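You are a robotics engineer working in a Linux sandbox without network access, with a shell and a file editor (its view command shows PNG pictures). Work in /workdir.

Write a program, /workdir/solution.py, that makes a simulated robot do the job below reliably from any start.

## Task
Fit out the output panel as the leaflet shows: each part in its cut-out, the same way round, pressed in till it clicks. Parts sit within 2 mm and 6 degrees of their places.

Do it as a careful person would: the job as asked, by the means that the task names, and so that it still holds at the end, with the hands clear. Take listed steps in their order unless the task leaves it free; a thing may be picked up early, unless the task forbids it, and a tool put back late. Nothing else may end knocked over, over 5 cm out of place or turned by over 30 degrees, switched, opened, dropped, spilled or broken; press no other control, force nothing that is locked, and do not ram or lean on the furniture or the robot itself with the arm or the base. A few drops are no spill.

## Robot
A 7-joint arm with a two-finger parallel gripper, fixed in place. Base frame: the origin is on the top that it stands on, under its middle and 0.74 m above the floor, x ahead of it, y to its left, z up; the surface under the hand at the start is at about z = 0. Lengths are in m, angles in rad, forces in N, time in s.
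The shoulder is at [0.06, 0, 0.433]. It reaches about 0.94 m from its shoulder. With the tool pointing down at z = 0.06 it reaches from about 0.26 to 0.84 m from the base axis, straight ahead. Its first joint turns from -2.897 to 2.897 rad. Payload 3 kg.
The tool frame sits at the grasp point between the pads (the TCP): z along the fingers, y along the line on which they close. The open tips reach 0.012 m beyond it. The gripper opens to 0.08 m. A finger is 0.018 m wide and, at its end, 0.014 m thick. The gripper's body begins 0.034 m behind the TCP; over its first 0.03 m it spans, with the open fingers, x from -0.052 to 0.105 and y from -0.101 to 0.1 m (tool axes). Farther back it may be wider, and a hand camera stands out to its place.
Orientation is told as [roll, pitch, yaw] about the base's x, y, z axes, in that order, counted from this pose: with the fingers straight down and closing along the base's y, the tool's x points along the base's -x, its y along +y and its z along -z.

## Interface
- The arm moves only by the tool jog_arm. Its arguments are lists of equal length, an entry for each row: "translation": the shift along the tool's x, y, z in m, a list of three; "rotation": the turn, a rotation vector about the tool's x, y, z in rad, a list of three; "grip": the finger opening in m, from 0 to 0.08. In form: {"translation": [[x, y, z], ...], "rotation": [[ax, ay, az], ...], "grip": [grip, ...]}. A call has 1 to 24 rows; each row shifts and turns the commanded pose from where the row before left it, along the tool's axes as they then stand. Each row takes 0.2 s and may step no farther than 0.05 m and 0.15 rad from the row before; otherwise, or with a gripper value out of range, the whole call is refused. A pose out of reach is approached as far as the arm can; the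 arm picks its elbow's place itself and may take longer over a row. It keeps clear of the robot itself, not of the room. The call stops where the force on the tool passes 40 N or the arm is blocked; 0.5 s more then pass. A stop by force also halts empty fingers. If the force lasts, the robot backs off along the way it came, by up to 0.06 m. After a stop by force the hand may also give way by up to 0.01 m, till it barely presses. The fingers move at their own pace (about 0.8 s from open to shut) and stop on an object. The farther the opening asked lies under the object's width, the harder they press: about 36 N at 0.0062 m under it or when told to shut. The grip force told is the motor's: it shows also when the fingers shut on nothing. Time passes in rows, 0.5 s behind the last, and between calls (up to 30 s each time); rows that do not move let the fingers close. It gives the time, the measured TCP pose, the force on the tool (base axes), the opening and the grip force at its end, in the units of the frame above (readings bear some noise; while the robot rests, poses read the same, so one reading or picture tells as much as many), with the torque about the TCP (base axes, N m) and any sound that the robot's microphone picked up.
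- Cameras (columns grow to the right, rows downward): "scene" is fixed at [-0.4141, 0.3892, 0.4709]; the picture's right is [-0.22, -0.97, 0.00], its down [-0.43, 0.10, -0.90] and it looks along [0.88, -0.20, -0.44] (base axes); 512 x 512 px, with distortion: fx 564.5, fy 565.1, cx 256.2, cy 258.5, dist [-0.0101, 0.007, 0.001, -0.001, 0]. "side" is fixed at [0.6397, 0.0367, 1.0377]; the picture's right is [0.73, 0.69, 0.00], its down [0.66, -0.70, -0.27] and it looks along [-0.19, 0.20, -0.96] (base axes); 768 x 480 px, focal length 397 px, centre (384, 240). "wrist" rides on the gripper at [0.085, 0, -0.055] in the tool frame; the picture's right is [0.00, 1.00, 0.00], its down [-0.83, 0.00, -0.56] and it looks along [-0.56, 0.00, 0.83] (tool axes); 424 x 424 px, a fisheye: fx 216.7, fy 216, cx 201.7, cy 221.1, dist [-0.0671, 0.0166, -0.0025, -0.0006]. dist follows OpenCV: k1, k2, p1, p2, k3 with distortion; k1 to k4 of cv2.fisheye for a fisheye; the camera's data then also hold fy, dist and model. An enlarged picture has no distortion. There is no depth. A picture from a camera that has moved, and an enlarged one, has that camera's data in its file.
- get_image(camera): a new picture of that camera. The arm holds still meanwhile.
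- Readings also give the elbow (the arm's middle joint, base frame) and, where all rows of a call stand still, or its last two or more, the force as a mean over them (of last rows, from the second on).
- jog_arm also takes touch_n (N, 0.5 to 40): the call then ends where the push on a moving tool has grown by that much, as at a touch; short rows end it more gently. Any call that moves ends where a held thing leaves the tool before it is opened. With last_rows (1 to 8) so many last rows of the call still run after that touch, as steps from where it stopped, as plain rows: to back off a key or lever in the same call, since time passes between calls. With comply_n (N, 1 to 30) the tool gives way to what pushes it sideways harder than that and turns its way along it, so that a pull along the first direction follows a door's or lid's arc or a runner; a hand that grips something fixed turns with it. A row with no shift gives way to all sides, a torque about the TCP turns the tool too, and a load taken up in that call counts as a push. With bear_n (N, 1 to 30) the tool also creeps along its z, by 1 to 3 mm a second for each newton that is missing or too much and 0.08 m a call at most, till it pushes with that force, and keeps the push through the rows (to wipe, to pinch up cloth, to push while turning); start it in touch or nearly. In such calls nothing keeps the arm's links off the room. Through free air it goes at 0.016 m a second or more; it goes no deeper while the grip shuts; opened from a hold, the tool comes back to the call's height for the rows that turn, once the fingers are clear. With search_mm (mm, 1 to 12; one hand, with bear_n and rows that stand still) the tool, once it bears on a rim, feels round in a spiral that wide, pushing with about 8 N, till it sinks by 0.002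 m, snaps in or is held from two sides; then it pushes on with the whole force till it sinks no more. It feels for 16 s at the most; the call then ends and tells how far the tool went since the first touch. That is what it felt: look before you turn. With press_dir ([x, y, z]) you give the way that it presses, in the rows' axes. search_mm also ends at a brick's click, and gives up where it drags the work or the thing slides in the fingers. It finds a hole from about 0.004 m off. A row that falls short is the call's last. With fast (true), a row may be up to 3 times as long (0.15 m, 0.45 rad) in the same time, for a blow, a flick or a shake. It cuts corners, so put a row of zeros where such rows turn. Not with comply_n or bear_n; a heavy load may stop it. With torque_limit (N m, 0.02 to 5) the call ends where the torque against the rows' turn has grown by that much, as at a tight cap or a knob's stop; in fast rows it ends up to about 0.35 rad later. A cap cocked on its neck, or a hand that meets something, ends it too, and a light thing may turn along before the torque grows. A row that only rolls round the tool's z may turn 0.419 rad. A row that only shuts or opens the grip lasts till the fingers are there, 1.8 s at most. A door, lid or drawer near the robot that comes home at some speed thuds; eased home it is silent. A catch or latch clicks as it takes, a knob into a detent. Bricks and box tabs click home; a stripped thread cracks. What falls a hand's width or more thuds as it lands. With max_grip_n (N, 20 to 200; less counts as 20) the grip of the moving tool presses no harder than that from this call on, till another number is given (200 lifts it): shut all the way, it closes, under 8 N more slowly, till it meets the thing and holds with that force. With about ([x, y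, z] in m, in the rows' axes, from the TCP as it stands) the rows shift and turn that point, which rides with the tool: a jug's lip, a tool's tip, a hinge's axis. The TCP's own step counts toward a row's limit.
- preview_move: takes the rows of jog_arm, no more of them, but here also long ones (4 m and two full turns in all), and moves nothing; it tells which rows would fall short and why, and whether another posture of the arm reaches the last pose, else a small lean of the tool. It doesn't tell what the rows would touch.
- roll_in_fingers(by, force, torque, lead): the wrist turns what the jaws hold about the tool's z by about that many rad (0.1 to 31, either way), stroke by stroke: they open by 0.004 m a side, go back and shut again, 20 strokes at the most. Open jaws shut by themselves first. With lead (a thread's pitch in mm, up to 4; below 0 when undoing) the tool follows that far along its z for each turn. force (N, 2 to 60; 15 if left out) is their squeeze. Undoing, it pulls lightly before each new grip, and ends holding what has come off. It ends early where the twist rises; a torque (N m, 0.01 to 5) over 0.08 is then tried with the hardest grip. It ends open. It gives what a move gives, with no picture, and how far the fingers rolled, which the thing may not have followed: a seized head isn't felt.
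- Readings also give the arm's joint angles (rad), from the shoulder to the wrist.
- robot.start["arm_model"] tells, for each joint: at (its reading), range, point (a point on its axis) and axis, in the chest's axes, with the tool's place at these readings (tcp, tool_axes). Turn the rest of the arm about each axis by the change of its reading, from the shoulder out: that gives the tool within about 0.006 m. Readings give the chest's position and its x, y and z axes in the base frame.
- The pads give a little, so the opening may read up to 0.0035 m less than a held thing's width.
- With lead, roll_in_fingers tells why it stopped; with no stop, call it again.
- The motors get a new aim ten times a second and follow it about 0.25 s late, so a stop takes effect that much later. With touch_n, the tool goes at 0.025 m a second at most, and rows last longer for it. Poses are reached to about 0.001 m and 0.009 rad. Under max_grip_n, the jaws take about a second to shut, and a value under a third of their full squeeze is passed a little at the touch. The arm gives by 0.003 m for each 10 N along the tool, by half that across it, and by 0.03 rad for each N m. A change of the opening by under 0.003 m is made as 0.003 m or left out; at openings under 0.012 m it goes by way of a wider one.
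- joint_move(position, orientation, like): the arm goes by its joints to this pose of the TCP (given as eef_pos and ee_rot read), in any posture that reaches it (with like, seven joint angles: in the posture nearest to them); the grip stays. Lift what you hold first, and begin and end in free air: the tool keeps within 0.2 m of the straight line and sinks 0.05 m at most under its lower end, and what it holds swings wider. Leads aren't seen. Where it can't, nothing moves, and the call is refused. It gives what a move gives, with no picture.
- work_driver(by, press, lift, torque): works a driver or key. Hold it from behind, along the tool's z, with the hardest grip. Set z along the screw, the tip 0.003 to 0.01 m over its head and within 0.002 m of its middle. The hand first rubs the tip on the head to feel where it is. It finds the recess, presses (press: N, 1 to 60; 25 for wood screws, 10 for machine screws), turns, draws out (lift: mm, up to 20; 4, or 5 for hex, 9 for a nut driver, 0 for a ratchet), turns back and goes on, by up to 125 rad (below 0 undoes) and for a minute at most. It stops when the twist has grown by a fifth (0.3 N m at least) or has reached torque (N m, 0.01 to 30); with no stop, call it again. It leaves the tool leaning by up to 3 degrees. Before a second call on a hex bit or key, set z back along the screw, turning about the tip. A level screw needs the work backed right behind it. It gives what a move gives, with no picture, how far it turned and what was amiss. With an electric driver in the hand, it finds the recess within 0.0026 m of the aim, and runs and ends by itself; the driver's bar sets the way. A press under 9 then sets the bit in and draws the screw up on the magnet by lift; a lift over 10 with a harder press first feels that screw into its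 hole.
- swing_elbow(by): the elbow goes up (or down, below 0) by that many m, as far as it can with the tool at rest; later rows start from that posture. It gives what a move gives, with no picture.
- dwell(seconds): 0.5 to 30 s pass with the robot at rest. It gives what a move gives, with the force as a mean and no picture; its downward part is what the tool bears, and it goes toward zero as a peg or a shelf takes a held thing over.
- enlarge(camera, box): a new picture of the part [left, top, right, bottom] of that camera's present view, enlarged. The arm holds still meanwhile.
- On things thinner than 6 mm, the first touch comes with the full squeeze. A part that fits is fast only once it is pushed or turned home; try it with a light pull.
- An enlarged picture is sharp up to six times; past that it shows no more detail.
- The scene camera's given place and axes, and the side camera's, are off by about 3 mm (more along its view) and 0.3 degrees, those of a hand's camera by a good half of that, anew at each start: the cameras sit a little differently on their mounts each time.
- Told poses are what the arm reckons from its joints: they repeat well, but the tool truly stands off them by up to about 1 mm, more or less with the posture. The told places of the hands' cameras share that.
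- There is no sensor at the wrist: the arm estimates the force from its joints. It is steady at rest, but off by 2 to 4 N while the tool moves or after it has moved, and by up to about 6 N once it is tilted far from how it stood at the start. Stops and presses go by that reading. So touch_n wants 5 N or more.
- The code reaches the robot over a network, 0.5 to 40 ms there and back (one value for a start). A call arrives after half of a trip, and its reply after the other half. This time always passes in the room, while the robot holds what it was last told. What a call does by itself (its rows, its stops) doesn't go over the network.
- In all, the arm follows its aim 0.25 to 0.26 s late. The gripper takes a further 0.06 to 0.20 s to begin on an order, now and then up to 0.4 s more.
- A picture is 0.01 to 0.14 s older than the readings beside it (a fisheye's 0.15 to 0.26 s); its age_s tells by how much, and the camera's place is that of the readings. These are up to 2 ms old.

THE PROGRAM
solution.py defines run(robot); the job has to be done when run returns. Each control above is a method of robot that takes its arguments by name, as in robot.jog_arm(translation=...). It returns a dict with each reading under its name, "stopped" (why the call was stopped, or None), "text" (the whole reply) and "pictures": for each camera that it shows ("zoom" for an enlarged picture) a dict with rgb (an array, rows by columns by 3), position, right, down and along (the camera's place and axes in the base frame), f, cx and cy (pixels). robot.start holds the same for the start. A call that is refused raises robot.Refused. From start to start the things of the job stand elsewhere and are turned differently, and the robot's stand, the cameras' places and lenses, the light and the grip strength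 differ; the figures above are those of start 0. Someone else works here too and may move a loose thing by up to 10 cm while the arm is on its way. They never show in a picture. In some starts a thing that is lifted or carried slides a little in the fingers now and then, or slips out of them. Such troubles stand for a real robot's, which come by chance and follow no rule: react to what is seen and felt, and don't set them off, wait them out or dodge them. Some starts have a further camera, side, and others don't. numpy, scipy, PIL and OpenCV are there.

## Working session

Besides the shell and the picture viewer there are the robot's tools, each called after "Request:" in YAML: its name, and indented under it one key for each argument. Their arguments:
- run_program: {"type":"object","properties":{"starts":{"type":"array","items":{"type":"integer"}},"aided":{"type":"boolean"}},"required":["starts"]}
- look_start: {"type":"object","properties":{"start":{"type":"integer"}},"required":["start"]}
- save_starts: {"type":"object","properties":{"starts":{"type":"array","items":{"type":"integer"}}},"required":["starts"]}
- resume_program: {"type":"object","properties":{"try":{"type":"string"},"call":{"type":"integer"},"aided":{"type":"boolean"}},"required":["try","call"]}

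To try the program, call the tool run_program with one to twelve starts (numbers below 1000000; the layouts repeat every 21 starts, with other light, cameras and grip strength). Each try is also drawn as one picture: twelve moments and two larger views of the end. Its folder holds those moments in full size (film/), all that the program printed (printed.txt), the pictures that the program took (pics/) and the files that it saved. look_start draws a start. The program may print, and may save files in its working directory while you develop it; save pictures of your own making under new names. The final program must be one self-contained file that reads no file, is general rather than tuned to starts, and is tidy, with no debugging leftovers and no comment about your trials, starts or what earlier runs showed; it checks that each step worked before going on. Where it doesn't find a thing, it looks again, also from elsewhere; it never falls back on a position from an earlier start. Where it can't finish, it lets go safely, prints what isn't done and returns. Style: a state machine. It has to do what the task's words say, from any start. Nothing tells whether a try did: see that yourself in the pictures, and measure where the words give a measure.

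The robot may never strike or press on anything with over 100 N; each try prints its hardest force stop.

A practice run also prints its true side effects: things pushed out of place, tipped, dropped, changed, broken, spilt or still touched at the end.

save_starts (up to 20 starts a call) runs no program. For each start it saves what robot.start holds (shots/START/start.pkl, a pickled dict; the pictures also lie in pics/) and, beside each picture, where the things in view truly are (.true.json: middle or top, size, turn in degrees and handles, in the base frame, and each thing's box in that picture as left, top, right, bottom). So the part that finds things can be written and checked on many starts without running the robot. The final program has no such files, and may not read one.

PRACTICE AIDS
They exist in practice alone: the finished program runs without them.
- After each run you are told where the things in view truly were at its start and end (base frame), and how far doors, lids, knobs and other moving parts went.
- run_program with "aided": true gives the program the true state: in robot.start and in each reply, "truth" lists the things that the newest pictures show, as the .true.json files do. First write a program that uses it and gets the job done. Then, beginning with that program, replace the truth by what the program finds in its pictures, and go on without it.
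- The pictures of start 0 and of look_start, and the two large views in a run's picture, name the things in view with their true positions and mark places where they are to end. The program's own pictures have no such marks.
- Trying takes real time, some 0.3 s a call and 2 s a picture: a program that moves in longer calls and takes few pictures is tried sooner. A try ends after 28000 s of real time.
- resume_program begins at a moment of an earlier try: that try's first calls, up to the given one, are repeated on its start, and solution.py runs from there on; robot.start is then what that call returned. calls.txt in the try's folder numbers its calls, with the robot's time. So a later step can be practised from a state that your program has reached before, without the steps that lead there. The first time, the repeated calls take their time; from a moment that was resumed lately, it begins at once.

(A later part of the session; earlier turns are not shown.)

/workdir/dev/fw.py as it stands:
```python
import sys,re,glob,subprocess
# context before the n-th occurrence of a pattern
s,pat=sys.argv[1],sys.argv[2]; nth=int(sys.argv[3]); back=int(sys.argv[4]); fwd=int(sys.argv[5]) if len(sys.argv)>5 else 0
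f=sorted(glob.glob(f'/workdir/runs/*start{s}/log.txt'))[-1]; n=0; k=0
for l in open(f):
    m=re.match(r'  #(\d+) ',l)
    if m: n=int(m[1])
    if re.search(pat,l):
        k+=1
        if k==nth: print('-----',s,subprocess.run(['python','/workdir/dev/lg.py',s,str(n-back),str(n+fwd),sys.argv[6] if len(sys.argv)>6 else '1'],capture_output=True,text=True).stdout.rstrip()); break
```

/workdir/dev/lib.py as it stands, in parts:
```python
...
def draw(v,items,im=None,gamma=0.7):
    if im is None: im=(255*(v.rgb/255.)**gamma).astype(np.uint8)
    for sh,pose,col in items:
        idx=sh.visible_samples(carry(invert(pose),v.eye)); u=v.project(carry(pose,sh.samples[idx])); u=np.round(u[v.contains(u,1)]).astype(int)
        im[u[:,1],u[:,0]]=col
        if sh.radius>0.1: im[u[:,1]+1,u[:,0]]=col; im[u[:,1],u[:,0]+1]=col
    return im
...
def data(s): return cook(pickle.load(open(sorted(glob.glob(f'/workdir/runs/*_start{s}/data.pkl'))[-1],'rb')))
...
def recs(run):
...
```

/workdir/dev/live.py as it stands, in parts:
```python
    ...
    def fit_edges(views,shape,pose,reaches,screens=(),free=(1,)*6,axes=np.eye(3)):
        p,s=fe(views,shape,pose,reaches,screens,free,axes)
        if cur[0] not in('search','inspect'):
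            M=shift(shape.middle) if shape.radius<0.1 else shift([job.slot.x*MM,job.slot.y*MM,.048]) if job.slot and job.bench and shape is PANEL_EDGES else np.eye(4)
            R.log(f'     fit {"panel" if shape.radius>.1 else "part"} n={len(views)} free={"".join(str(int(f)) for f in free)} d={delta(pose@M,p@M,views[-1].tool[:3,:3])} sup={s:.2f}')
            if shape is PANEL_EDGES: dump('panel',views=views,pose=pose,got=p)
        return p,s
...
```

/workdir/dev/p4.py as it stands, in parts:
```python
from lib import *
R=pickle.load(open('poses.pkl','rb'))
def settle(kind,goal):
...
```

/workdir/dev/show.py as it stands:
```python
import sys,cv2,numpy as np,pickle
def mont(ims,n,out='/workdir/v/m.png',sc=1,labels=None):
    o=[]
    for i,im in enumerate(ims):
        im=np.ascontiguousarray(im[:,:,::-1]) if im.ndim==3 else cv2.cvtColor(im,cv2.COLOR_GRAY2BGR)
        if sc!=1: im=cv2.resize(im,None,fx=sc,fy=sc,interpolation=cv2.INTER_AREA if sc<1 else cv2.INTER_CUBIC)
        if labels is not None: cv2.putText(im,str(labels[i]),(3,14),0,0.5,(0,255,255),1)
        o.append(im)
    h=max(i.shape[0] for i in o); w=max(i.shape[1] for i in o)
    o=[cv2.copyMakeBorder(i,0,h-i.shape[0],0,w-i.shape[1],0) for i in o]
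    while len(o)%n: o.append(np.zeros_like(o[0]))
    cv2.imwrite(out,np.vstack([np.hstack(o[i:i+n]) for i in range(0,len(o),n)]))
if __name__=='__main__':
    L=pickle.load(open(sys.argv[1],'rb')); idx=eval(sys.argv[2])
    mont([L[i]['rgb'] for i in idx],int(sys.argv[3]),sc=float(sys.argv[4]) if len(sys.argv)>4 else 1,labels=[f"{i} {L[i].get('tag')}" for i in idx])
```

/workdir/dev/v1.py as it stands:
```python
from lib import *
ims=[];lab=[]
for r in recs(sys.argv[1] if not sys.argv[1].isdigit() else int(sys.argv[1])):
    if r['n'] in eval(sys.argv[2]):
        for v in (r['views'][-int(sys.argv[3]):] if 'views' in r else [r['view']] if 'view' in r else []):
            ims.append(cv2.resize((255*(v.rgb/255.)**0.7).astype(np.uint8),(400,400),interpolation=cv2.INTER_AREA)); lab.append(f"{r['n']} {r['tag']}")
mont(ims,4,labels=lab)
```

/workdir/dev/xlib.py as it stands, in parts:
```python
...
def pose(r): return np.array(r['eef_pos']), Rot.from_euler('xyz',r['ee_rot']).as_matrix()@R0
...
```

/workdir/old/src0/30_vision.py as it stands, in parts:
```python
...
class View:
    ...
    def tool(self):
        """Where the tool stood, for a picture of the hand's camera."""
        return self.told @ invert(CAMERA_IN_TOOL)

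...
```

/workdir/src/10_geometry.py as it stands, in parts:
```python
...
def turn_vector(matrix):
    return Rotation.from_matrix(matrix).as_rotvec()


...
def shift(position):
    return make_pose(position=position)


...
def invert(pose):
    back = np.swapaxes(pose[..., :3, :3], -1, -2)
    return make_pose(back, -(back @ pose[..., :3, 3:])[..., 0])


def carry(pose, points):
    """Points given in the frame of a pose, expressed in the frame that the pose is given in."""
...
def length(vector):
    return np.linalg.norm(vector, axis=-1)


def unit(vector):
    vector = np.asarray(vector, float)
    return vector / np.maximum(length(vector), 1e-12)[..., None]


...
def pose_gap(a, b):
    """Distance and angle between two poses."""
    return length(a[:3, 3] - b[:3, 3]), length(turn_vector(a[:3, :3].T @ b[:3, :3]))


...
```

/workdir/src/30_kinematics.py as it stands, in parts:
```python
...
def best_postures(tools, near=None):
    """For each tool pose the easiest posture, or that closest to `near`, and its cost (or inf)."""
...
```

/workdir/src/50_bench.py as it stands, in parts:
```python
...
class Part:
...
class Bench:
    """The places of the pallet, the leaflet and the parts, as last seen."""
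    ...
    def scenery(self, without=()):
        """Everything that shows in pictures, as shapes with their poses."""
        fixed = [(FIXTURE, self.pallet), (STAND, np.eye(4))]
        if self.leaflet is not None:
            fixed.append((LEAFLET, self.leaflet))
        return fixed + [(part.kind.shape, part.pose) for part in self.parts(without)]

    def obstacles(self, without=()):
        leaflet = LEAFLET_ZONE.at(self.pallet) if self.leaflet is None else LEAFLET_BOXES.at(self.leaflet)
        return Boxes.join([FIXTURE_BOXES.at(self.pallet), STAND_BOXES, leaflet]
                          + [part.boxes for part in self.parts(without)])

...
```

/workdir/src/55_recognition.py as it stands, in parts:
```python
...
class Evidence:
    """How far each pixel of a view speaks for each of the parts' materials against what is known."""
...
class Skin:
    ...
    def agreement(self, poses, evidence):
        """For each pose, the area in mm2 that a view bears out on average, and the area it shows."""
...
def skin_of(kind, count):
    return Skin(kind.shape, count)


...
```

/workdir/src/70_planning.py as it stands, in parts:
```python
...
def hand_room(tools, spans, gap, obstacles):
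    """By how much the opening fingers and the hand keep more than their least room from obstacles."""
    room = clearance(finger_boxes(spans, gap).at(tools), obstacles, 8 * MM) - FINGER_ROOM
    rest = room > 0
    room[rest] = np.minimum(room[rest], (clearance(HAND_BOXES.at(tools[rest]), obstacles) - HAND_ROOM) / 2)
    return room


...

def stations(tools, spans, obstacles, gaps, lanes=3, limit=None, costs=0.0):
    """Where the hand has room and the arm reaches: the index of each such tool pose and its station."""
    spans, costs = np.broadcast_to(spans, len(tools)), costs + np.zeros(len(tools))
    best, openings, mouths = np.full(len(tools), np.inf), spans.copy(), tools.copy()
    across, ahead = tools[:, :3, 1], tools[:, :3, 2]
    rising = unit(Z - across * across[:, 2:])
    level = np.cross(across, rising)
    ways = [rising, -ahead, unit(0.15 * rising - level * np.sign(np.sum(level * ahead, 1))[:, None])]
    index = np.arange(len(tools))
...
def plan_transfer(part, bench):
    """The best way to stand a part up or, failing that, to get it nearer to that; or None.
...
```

View /workdir/v/m.png

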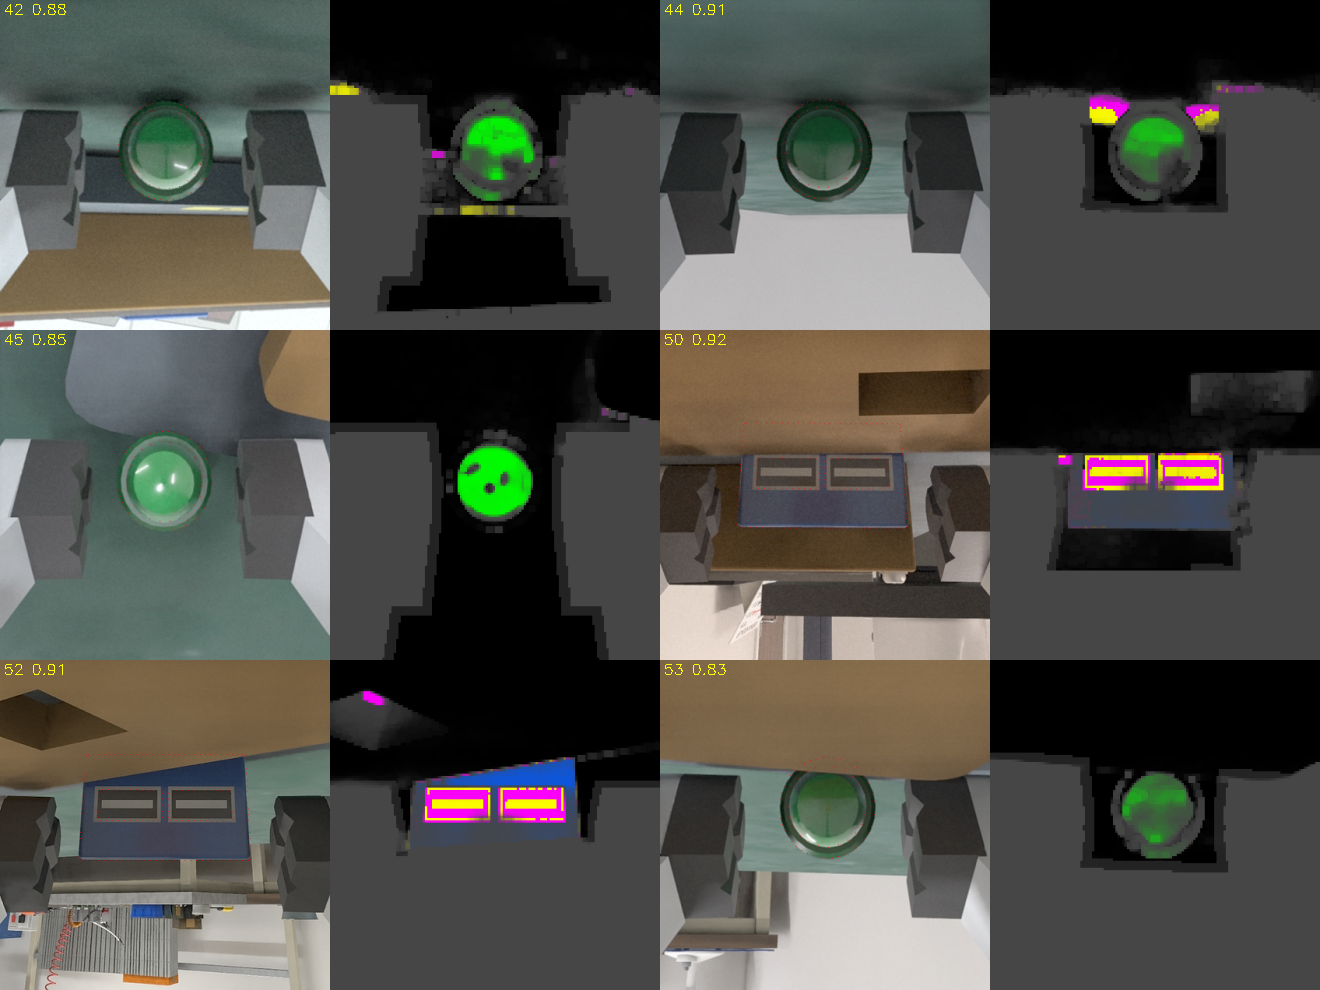

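```bash
cd /workdir; python dev/fw.py 54 'move T8. w=(22|16|39)' 2 26 45| cut -c1-200 | grep -v still_there; python dev/fw.py 45 'LOSE' 1 42 20 | cut -c1-200| grep -v still_there;  python dev/fw.py 45 'LOSE' 2 12 20 | cut -c1-200| grep -v still_there; python dev/fw.py 53 'move T0' 1 8 3 | cut -c1-200
```

```text
----- 54 
   #514 jog  F=[0.6, -0.3, 0.1] op=0.0381  
== carry_over #515 breaker(155.8,-27.7,24.4 t85)
     phand [-2.18 -0.03 1.11 -1.69] sup=0.92
     phand [ 1.21 -0.33 -1.18 -0.25] sup=0.85
== set_down #520 breaker(156.0,-235.4,70.2 t85)
   #522 jog T5 F=[0.4, 0.9, -0.2] op=0.0381 TOUCH r9   False err=[0.1 0.29 3.05 0.09 0.11 0.25]
== inspect #524 breaker(150.1,-234.7,10.1 t85)
     found 3 views ['breaker(149.5,-235.3,9.7 t84)'] left [] 0.3s
== inspect #537 breaker(149.5,-235.3,9.7 t84)
     found 3 views ['breaker(149.4,-235.1,9.8 t84)'] left [] 0.3s
== inspect #550 breaker(149.4,-235.1,9.8 t84)
     found 3 views ['breaker(149.4,-235.2,9.6 t83)'] left [] 0.3s
== inspect #563 breaker(149.4,-235.2,9.6 t83)
     found 3 views ['breaker(149.5,-235.2,9.6 t84)'] left [] 0.3s
== inspect #576 breaker(149.5,-235.2,9.6 t84)
----- 45 
== press #165 outlet(-32.2,-2.6,63.9 t2)
   #169 jog T28 F=[0.4, -0.3, 3.3] op=0.0 TOUCH r6 HEARD snap  False err=[-0.02 0.24 14.82 -0.11 -0. 0.06]
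     part n=1 free=110001 d=[ 0.28 -0.31 0. 0. -0. -0. ] sup=0.93 sits_right mains outlet True
== inspect #172 meter(284.5,-131.3,23.2 t33)
     found 3 views ['meter(284.2,-131.5,21.9 t32)'] left [] 0.5s
== inspect #185 meter(284.2,-131.5,21.9 t32)
     found 3 views [] left [] 0.2s
     found 4 views [] left [array([ 323., -175.,   19.])] 0.5s
     LOSE
== search #206 meter(284.2,-131.5,21.9 t32)
     found 12 views ['switch(173.0,-112.8,25.9 t84?)', 'module(362.5,-36.6,14.9 t178)', 'breaker(225.3,-188.6,10.4 t83)', 'lamp(347.6,-98.4,15.9 t48)', 'meter(337.8,-194.8,13.5 t3)'] left [] 5.1s
== inspect #224 meter(337.8,-194.8,13.5 t3)
----- 45 
   #242 jog  F=[-0.3, -1.0, 1.5] op=0.0301  
== carry_over #243 meter(338.2,-194.8,11.9 t1)
     phand [ 0.3 -0.48 -0.08 -0.26] sup=0.66
   #246 joi  F=[0.2, 1.0, 1.9] op=0.0025 the held thing left the tool; the commanded pose is now the measured o 
     LOSE
== search #246 meter(338.1,-193.8,71.6 t1)
     found 12 views ['switch(173.5,-112.0,27.1 t85?)', 'meter(167.7,-25.1,27.4 t1)', 'breaker(225.7,-187.6,11.0 t84)'] left [] 3.3s
== inspect #264 meter(167.7,-25.1,27.4 t1)
----- 53 
     found 3 views ['outlet(-195.0,-115.9,28.2 t0)'] left [] 0.8s
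     move T0 w=46 open=58 at=[-0. -2. 29.] tw=0 tilt 30->30 lean 0 to [  90. -165.    0.] cost 0.1+0.9 lane=[0. 0. 1.]
```

```bash
cd /workdir; python dev/lg.py 54 524 552 2 | cut -c1-200; cd dev; python v1.py 54 '[537,550]' 1; grep -h "phand" ../runs/014*/log.txt | sed -E 's/[][]/ /g; s/sup=//' | awk '{if ($7<0.55) print}' | head -20
```

```text
   #524 jog  F=[0.5, 0.8, -1.2] op=0.0473   [0.5106, 0.0544, 0.0783]  True err=[-0.62 -0.32 -0.25 -0.11 -0.26 0.05]
== inspect #524 breaker(150.1,-234.7,10.1 t85)
   #525 joi  F=[1.2, 1.1, -0.3] op=0.0473   [0.4983, 0.0332, 0.1115]
   #528 joi  F=[0.2, 1.1, 0.4] op=0.0473   [0.5286, 0.0609, 0.1119]
   #531 joi  F=[0.8, 0.4, 0.1] op=0.0473   [0.4887, 0.0724, 0.1115]
     found 3 views ['breaker(149.5,-235.3,9.7 t84)'] left [] 0.3s
== plan #533 breaker(149.5,-235.3,9.7 t84)
== reach #533 breaker(149.5,-235.3,9.7 t84)
     move T84 w=22 open=34 at=[-7.  4. 34.] tw=0 tilt 24->60 lean 0 to [ 120. -165.   -0.] cost 3.9+1.7 lane=[-0.  -0.1  1. ]
   #534 jog  F=[0.9, 0.4, 0.1] op=0.0343   [0.4887, 0.0724, 0.1115]
   #535 joi  F=[1.0, 1.7, -0.7] op=0.0343   [0.4896, 0.0487, 0.0789] still_there False 58/520
== inspect #537 breaker(149.5,-235.3,9.7 t84)
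   #538 joi  F=[1.0, -1.1, -0.1] op=0.0343   [0.5103, 0.0319, 0.1118]
   #541 joi  F=[0.4, -0.1, -0.8] op=0.0343   [0.5247, 0.0659, 0.1114]
   #544 joi  F=[0.5, -0.2, 0.4] op=0.0343   [0.4823, 0.0619, 0.1113]
     found 3 views ['breaker(149.4,-235.1,9.8 t84)'] left [] 0.3s
== plan #546 breaker(149.4,-235.1,9.8 t84)
== reach #546 breaker(149.4,-235.1,9.8 t84)
     move T84 w=22 open=34 at=[-6. -2. 34.] tw=0 tilt 24->60 lean 0 to [ 180. -104.   14.] cost 2.4+1.8 lane=[0. 0. 1.]
   #547 jog  F=[0.4, -0.2, 0.2] op=0.0343   [0.4823, 0.0619, 0.1114]
   #548 joi  F=[1.0, 0.3, 0.7] op=0.0343   [0.4913, 0.0582, 0.0777] still_there False 3/503
== inspect #550 breaker(149.4,-235.1,9.8 t84)
   #551 joi  F=[0.7, 0.2, -0.4] op=0.0343   [0.5034, 0.0315, 0.112]
     fit phand  1.06 0.68 0.25 2.62  0.47
     fit phand   0.59 -0.34 -0.81 -1.29  0.49
     fit phand   0.26  1.23 -0.86 -0.21  0.46
     fit phand  -1.7  -0.33  1.66 -0.48  0.51
```

View /workdir/v/m.png

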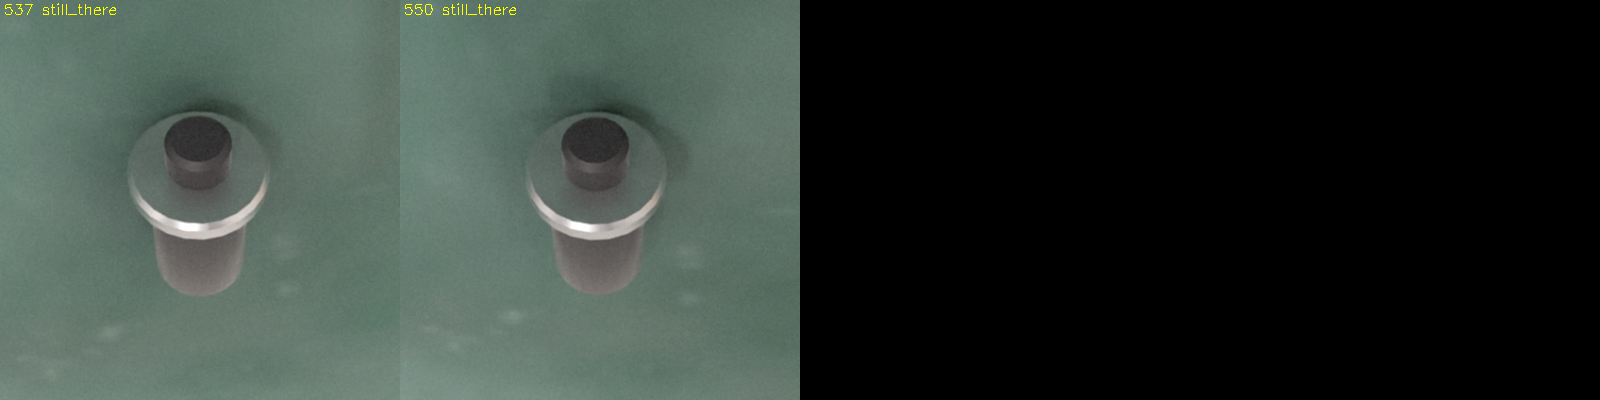

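```bash
cd /workdir/dev; export OMP_NUM_THREADS=1 OPENBLAS_NUM_THREADS=1; cat > s1.py <<'EOF'
from lib import *
rng=np.random.default_rng(0); P=[];N=[]
for s in (42,44,45,47,48,49,50,52,53,54):
    for r in recs(s):
        if r['tag']!='still_there': continue
        b=r['bench']; p=r['part']; v=r['views'][-1]; e=Evidence(v,b,[p])
        def test(pose):
            q,sup=fit_edges([v],p.kind.shape,pose,(2.5,1.5,1,.7),b.scenery([p]),(1,1,1,0,0,0)); a,sh=skin_of(p.kind,400).agreement(pose[None],[e])
            return [s,r['n'],len(r['views']),sup,a[0]/(sh[0]+1),sh[0],pose_gap(q,pose)[0]/MM,length(np.cross((q-pose)[:3,3],unit(p.centre-v.eye)))/MM]
        P.append(test(p.pose)); d=rng.uniform(0,6.3); N.append(test(shift(rng.uniform(.012,.04)*np.array([np.cos(d),np.sin(d),0]))@p.pose))
P=np.array(P);N=np.array(N)
print(len(P),np.percentile(P[:,3],[0,1,5,50])); print(P[np.argsort(P[:,3])[:8]].round(2)); print(P[np.argsort(-P[:,6])[:5]].round(2)); print(np.percentile(N[:,3],[50,90,99,100]),np.percentile(N[:,4],[50,90,99,100]))
EOF
python s1.py &
cat > p6.py <<'EOF'
from lib import *
import lib
R=pickle.load(open('poses.pkl','rb'))
for s,kind in ((1,LAMP),(14,LAMP),(19,BREAKER),(9,BREAKER)):
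    D=data(s); b=Bench(D['pallet']); b.leaflet=D['leaflet']; b.loose=[Part(BYNAME[t['name']],p,True) for (t,V),p in zip(D['parts'],R[s]) if KINDS.index(BYNAME[t['name']])>=KINDS.index(kind)]
    part=[p for p in b.loose if p.kind is kind][0]; ob=b.obstacles([part]); r=(part.centre-SHOULDER)[:2]
    print('==',s,kind.name,'pallet xy',(carry(invert(b.pallet),part.centre)/MM).round(),'axis',(b.pallet[:3,:3].T@part.pose[:3,2]).round(2),'r',length(r).round(3),'reach dir',(b.pallet[:2,:2].T@unit(r)).round(2),'others',[((p.centre-part.centre)@b.pallet[:3,:3]/MM).round() for p in b.loose if p is not part])
    st=lib.stations; pp=lib.plan_placing
    def stations(tools,spans,ob,gaps,*a,**k):
        o=st(tools,spans,ob,gaps,*a,**k)
        if len(gaps)>1:
            room=hand_room(tools,spans,min(gaps),ob); ok=np.isfinite(best_postures(tools)[1]); print('   picks',len(tools),'room',(room>0).sum(),'reach',ok.sum(),'both',((room>0)&ok).sum(),'best room reachable',(room[ok].max()/MM).round(1) if ok.any() else None,'stations',len(o))
        return o
    lib.stations=stations; print('  ->',plan_transfer(part,b) is not None); lib.stations=st
EOF
python p6.py; wait
```

```text
== 1 pilot lamp pallet xy [283. 157.   8.] axis [-0.88  0.46  0.08] r 0.807 reach dir [0.9  0.43] others [array([  45., -290.,    9.])]
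   picks 3784 room 40 reach 870 both 0 best room reachable -0.2 stations 0
   picks 3784 room 53 reach 817 both 0 best room reachable -0.0 stations 0
   picks 3784 room 74 reach 953 both 2 best room reachable 1.0 stations 2
   picks 3784 room 49 reach 653 both 0 best room reachable -0.1 stations 0
   picks 3784 room 70 reach 982 both 0 best room reachable -0.2 stations 0
   picks 3784 room 50 reach 658 both 0 best room reachable -0.0 stations 0
   picks 3784 room 47 reach 965 both 0 best room reachable -0.2 stations 0
   picks 3784 room 88 reach 708 both 0 best room reachable -0.0 stations 0
  -> False
== 14 pilot lamp pallet xy [369.   7.   8.] axis [-0.05 -1.    0.09] r 0.837 reach dir [0.97 0.24] others [array([ -69., -117.,   16.])]
   picks 3798 room 14 reach 121 both 0 best room reachable -2.9 stations 0
   picks 3798 room 162 reach 99 both 1 best room reachable 0.3 stations 1
   picks 3798 room 32 reach 102 both 1 best room reachable 0.3 stations 1
   picks 3798 room 32 reach 93 both 0 best room reachable -1.4 stations 0
   picks 3798 room 31 reach 120 both 0 best room reachable -0.7 stations 0
   picks 3798 room 28 reach 112 both 0 best room reachable -9.8 stations 0
   picks 3798 room 2 reach 134 both 0 best room reachable -6.0 stations 0
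   picks 3798 room 0 reach 212 both 0 best room reachable -7.7 stations 0
  -> False
== 19 reset breaker pallet xy [353.  60.   9.] axis [-0.06 -0.99  0.09] r 0.78 reach dir [0.89 0.45] others []
   picks 5318 room 6 reach 1798 both 0 best room reachable -0.4 stations 0
   picks 5318 room 13 reach 1851 both 0 best room reachable -0.4 stations 0
   picks 5318 room 0 reach 1510 both 0 best room reachable -5.0 stations 0
   picks 5318 room 0 reach 1999 both 0 best room reachable -7.2 stations 0
   picks 5318 room 0 reach 1408 both 0 best room reachable -9.8 stations 0
   picks 5318 room 0 reach 1994 both 0 best room reachable -6.3 stations 0
   picks 5318 room 0 reach 1573 both 0 best room reachable -8.9 stations 0
   picks 5318 room 0 reach 1879 both 0 best room reachable -5.2 stations 0
  -> False
== 9 reset breaker pallet xy [234.  52.  25.] axis [ 0.98 -0.17  0.14] r 0.721 reach dir [0.94 0.34] others []
   picks 5206 room 0 reach 3288 both 0 best room reachable -3.2 stations 0
   picks 5206 room 0 reach 3323 both 0 best room reachable -0.7 stations 0
   picks 5206 room 0 reach 3326 both 0 best room reachable -0.7 stations 0
   picks 5206 room 0 reach 3380 both 0 best room reachable -0.7 stations 0
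   picks 5206 room 0 reach 3194 both 0 best room reachable -0.7 stations 0
   picks 5206 room 0 reach 3446 both 0 best room reachable -0.7 stations 0
   picks 5206 room 0 reach 3107 both 0 best room reachable -0.7 stations 0
   picks 5206 room 0 reach 3455 both 0 best room reachable -0.7 stations 0
  -> False
419 [0.099 0.556 0.7   0.889]
[[  45.    185.      1.      0.1    -1.   1476.17    0.67    0.65]
 [  42.    255.      2.      0.53    0.95 1476.17    0.72    0.09]
 [  54.    198.      1.      0.53    0.93 1559.74    1.17    0.24]
 [  42.    251.      1.      0.54    0.85 1559.74    1.44    0.39]
 [  50.    201.      1.      0.56    0.91 1390.64    1.57    0.35]
 [  47.    207.      2.      0.56    0.8  1329.46    0.67    0.07]
 [  54.    202.      2.      0.57    0.91 1476.17    0.69    0.42]
 [  45.    237.      1.      0.6     0.89 1543.72    0.83    0.49]]
[[ 45.   565.     2.     0.8    0.11 248.8    7.51   0.07]
 [ 45.   660.     2.     0.79   0.12 242.25   7.31   0.36]
 [ 45.   508.     2.     0.75   0.01 242.25   5.46   0.11]
 [ 45.   641.     2.     0.75   0.05 242.25   5.39   0.23]
 [ 45.   489.     2.     0.76   0.05 248.8    5.31   0.33]]
[0.27  0.436 0.732 0.85 ] [-0.397  0.     0.293  0.649]
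```

```bash
cd /workdir/dev; export OMP_NUM_THREADS=1 OPENBLAS_NUM_THREADS=1; cat > h2.py <<'EOF'
from lib import *
ims=[];lab=[]
for s in (42,44,45,47,48,49,50,52,53,54):
    for r in recs(s):
        if r['tag']!='find_in_hand': continue
        k=BYNAME[r['kind']]; v=r['view']; A=v.tool[:3,:3]; e,g=r['expected'],r['got']; pad=carry(invert(e),carry(v.tool,5*MM*Z))
        d=(carry(g,pad)-carry(e,pad))@A/MM; rot=turn_vector(g[:3,:3]@e[:3,:3].T)@A/DEG
        if length(d)>2.2 or abs(rot[1])>6:
            sight=unit(carry(e,k.shape.middle)-v.eye); B=np.c_[np.cross(A[:,1],sight),A[:,1],sight]
            s0=fit_edges([v],k.shape,e,(1.5,1,.7,.5),(),(1,1,0,0,1,0),B)[1]; s1=fit_edges([v],k.shape,g,(.5,),(),(0,0,0,0,0,0))[1]
            print(s,r['n'],k.name[-6:],'d',d.round(1),'rot',rot[1].round(),'g',(-A[2]).round(2),f'locked {s0:.2f} got {s1:.2f}')
            ims.append(cv2.resize(draw(v,[(k.shape,e,(255,0,0)),(k.shape,g,(0,255,255))]),(320,320),interpolation=cv2.INTER_AREA)); lab.append(f"{s} {r['n']}")
mont(ims[:20],5,labels=lab)
EOF
python h2.py
```

```text
42 407 t lamp d [-5.2 -0.   4.3] rot 9.0 g [ 0.41 -0.23  0.88] locked 0.61 got 0.89
45 87 outlet d [0.1 0.2 5.4] rot 1.0 g [0.12 0.   0.99] locked 0.42 got 0.78
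47 254 module d [-0.1 -0.6  4.7] rot -1.0 g [0.   0.11 0.99] locked 0.54 got 0.91
47 280 module d [ 1.7 -0.3 -1.1] rot -9.0 g [0.47 0.01 0.88] locked 0.87 got 0.95
47 284 module d [-2.1 -0.4  1.9] rot 6.0 g [-0.83  0.    0.55] locked 0.94 got 0.89
48 168  meter d [0.  0.3 2.5] rot -0.0 g [ 0. -0.  1.] locked 0.39 got 0.67
48 281 switch d [-6.1  0.4  4.3] rot -6.0 g [-0.84  0.    0.54] locked 0.45 got 0.61
48 349 t lamp d [-7.4  0.8  4.5] rot 20.0 g [ 0.09 -0.1   0.99] locked 0.56 got 0.75
48 378 t lamp d [-3.4  0.2  2.5] rot -4.0 g [ 0.09 -0.04  1.  ] locked 0.73 got 0.84
48 382 t lamp d [ 2.9 -0.1 -2.1] rot 3.0 g [-0.97  0.    0.24] locked 0.89 got 0.95
48 493 reaker d [-1.9  0.6  2.5] rot 5.0 g [0.64 0.   0.77] locked 0.87 got 0.86
49 312 switch d [-2.4 -0.1  0.3] rot 1.0 g [-0.64 -0.    0.77] locked 0.84 got 0.88
49 409 t lamp d [-4.5 -0.2  3.2] rot -0.0 g [0.34 0.   0.94] locked 0.56 got 0.75
49 413 t lamp d [-4.7 -0.5  1.8] rot 3.0 g [-0.89  0.    0.46] locked 0.76 got 0.83
50 213  meter d [-1.6 -0.3  1.6] rot -0.0 g [0.34 0.   0.94] locked 0.45 got 0.52
53 251 module d [-1.8 -0.2  1.9] rot -8.0 g [ 0.62 -0.    0.79] locked 0.80 got 0.79
54 449 t lamp d [-7.8  0.3  5.5] rot 11.0 g [-0.82 -0.01  0.57] locked 0.94 got 0.86
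54 517 reaker d [-2.1 -0.   1.1] rot -2.0 g [-0.04 -0.09  0.99] locked 0.85 got 0.92
54 706 reaker d [-5.9 -0.3  3.9] rot 8.0 g [-0.87  0.    0.5 ] locked 0.87 got 0.90
```

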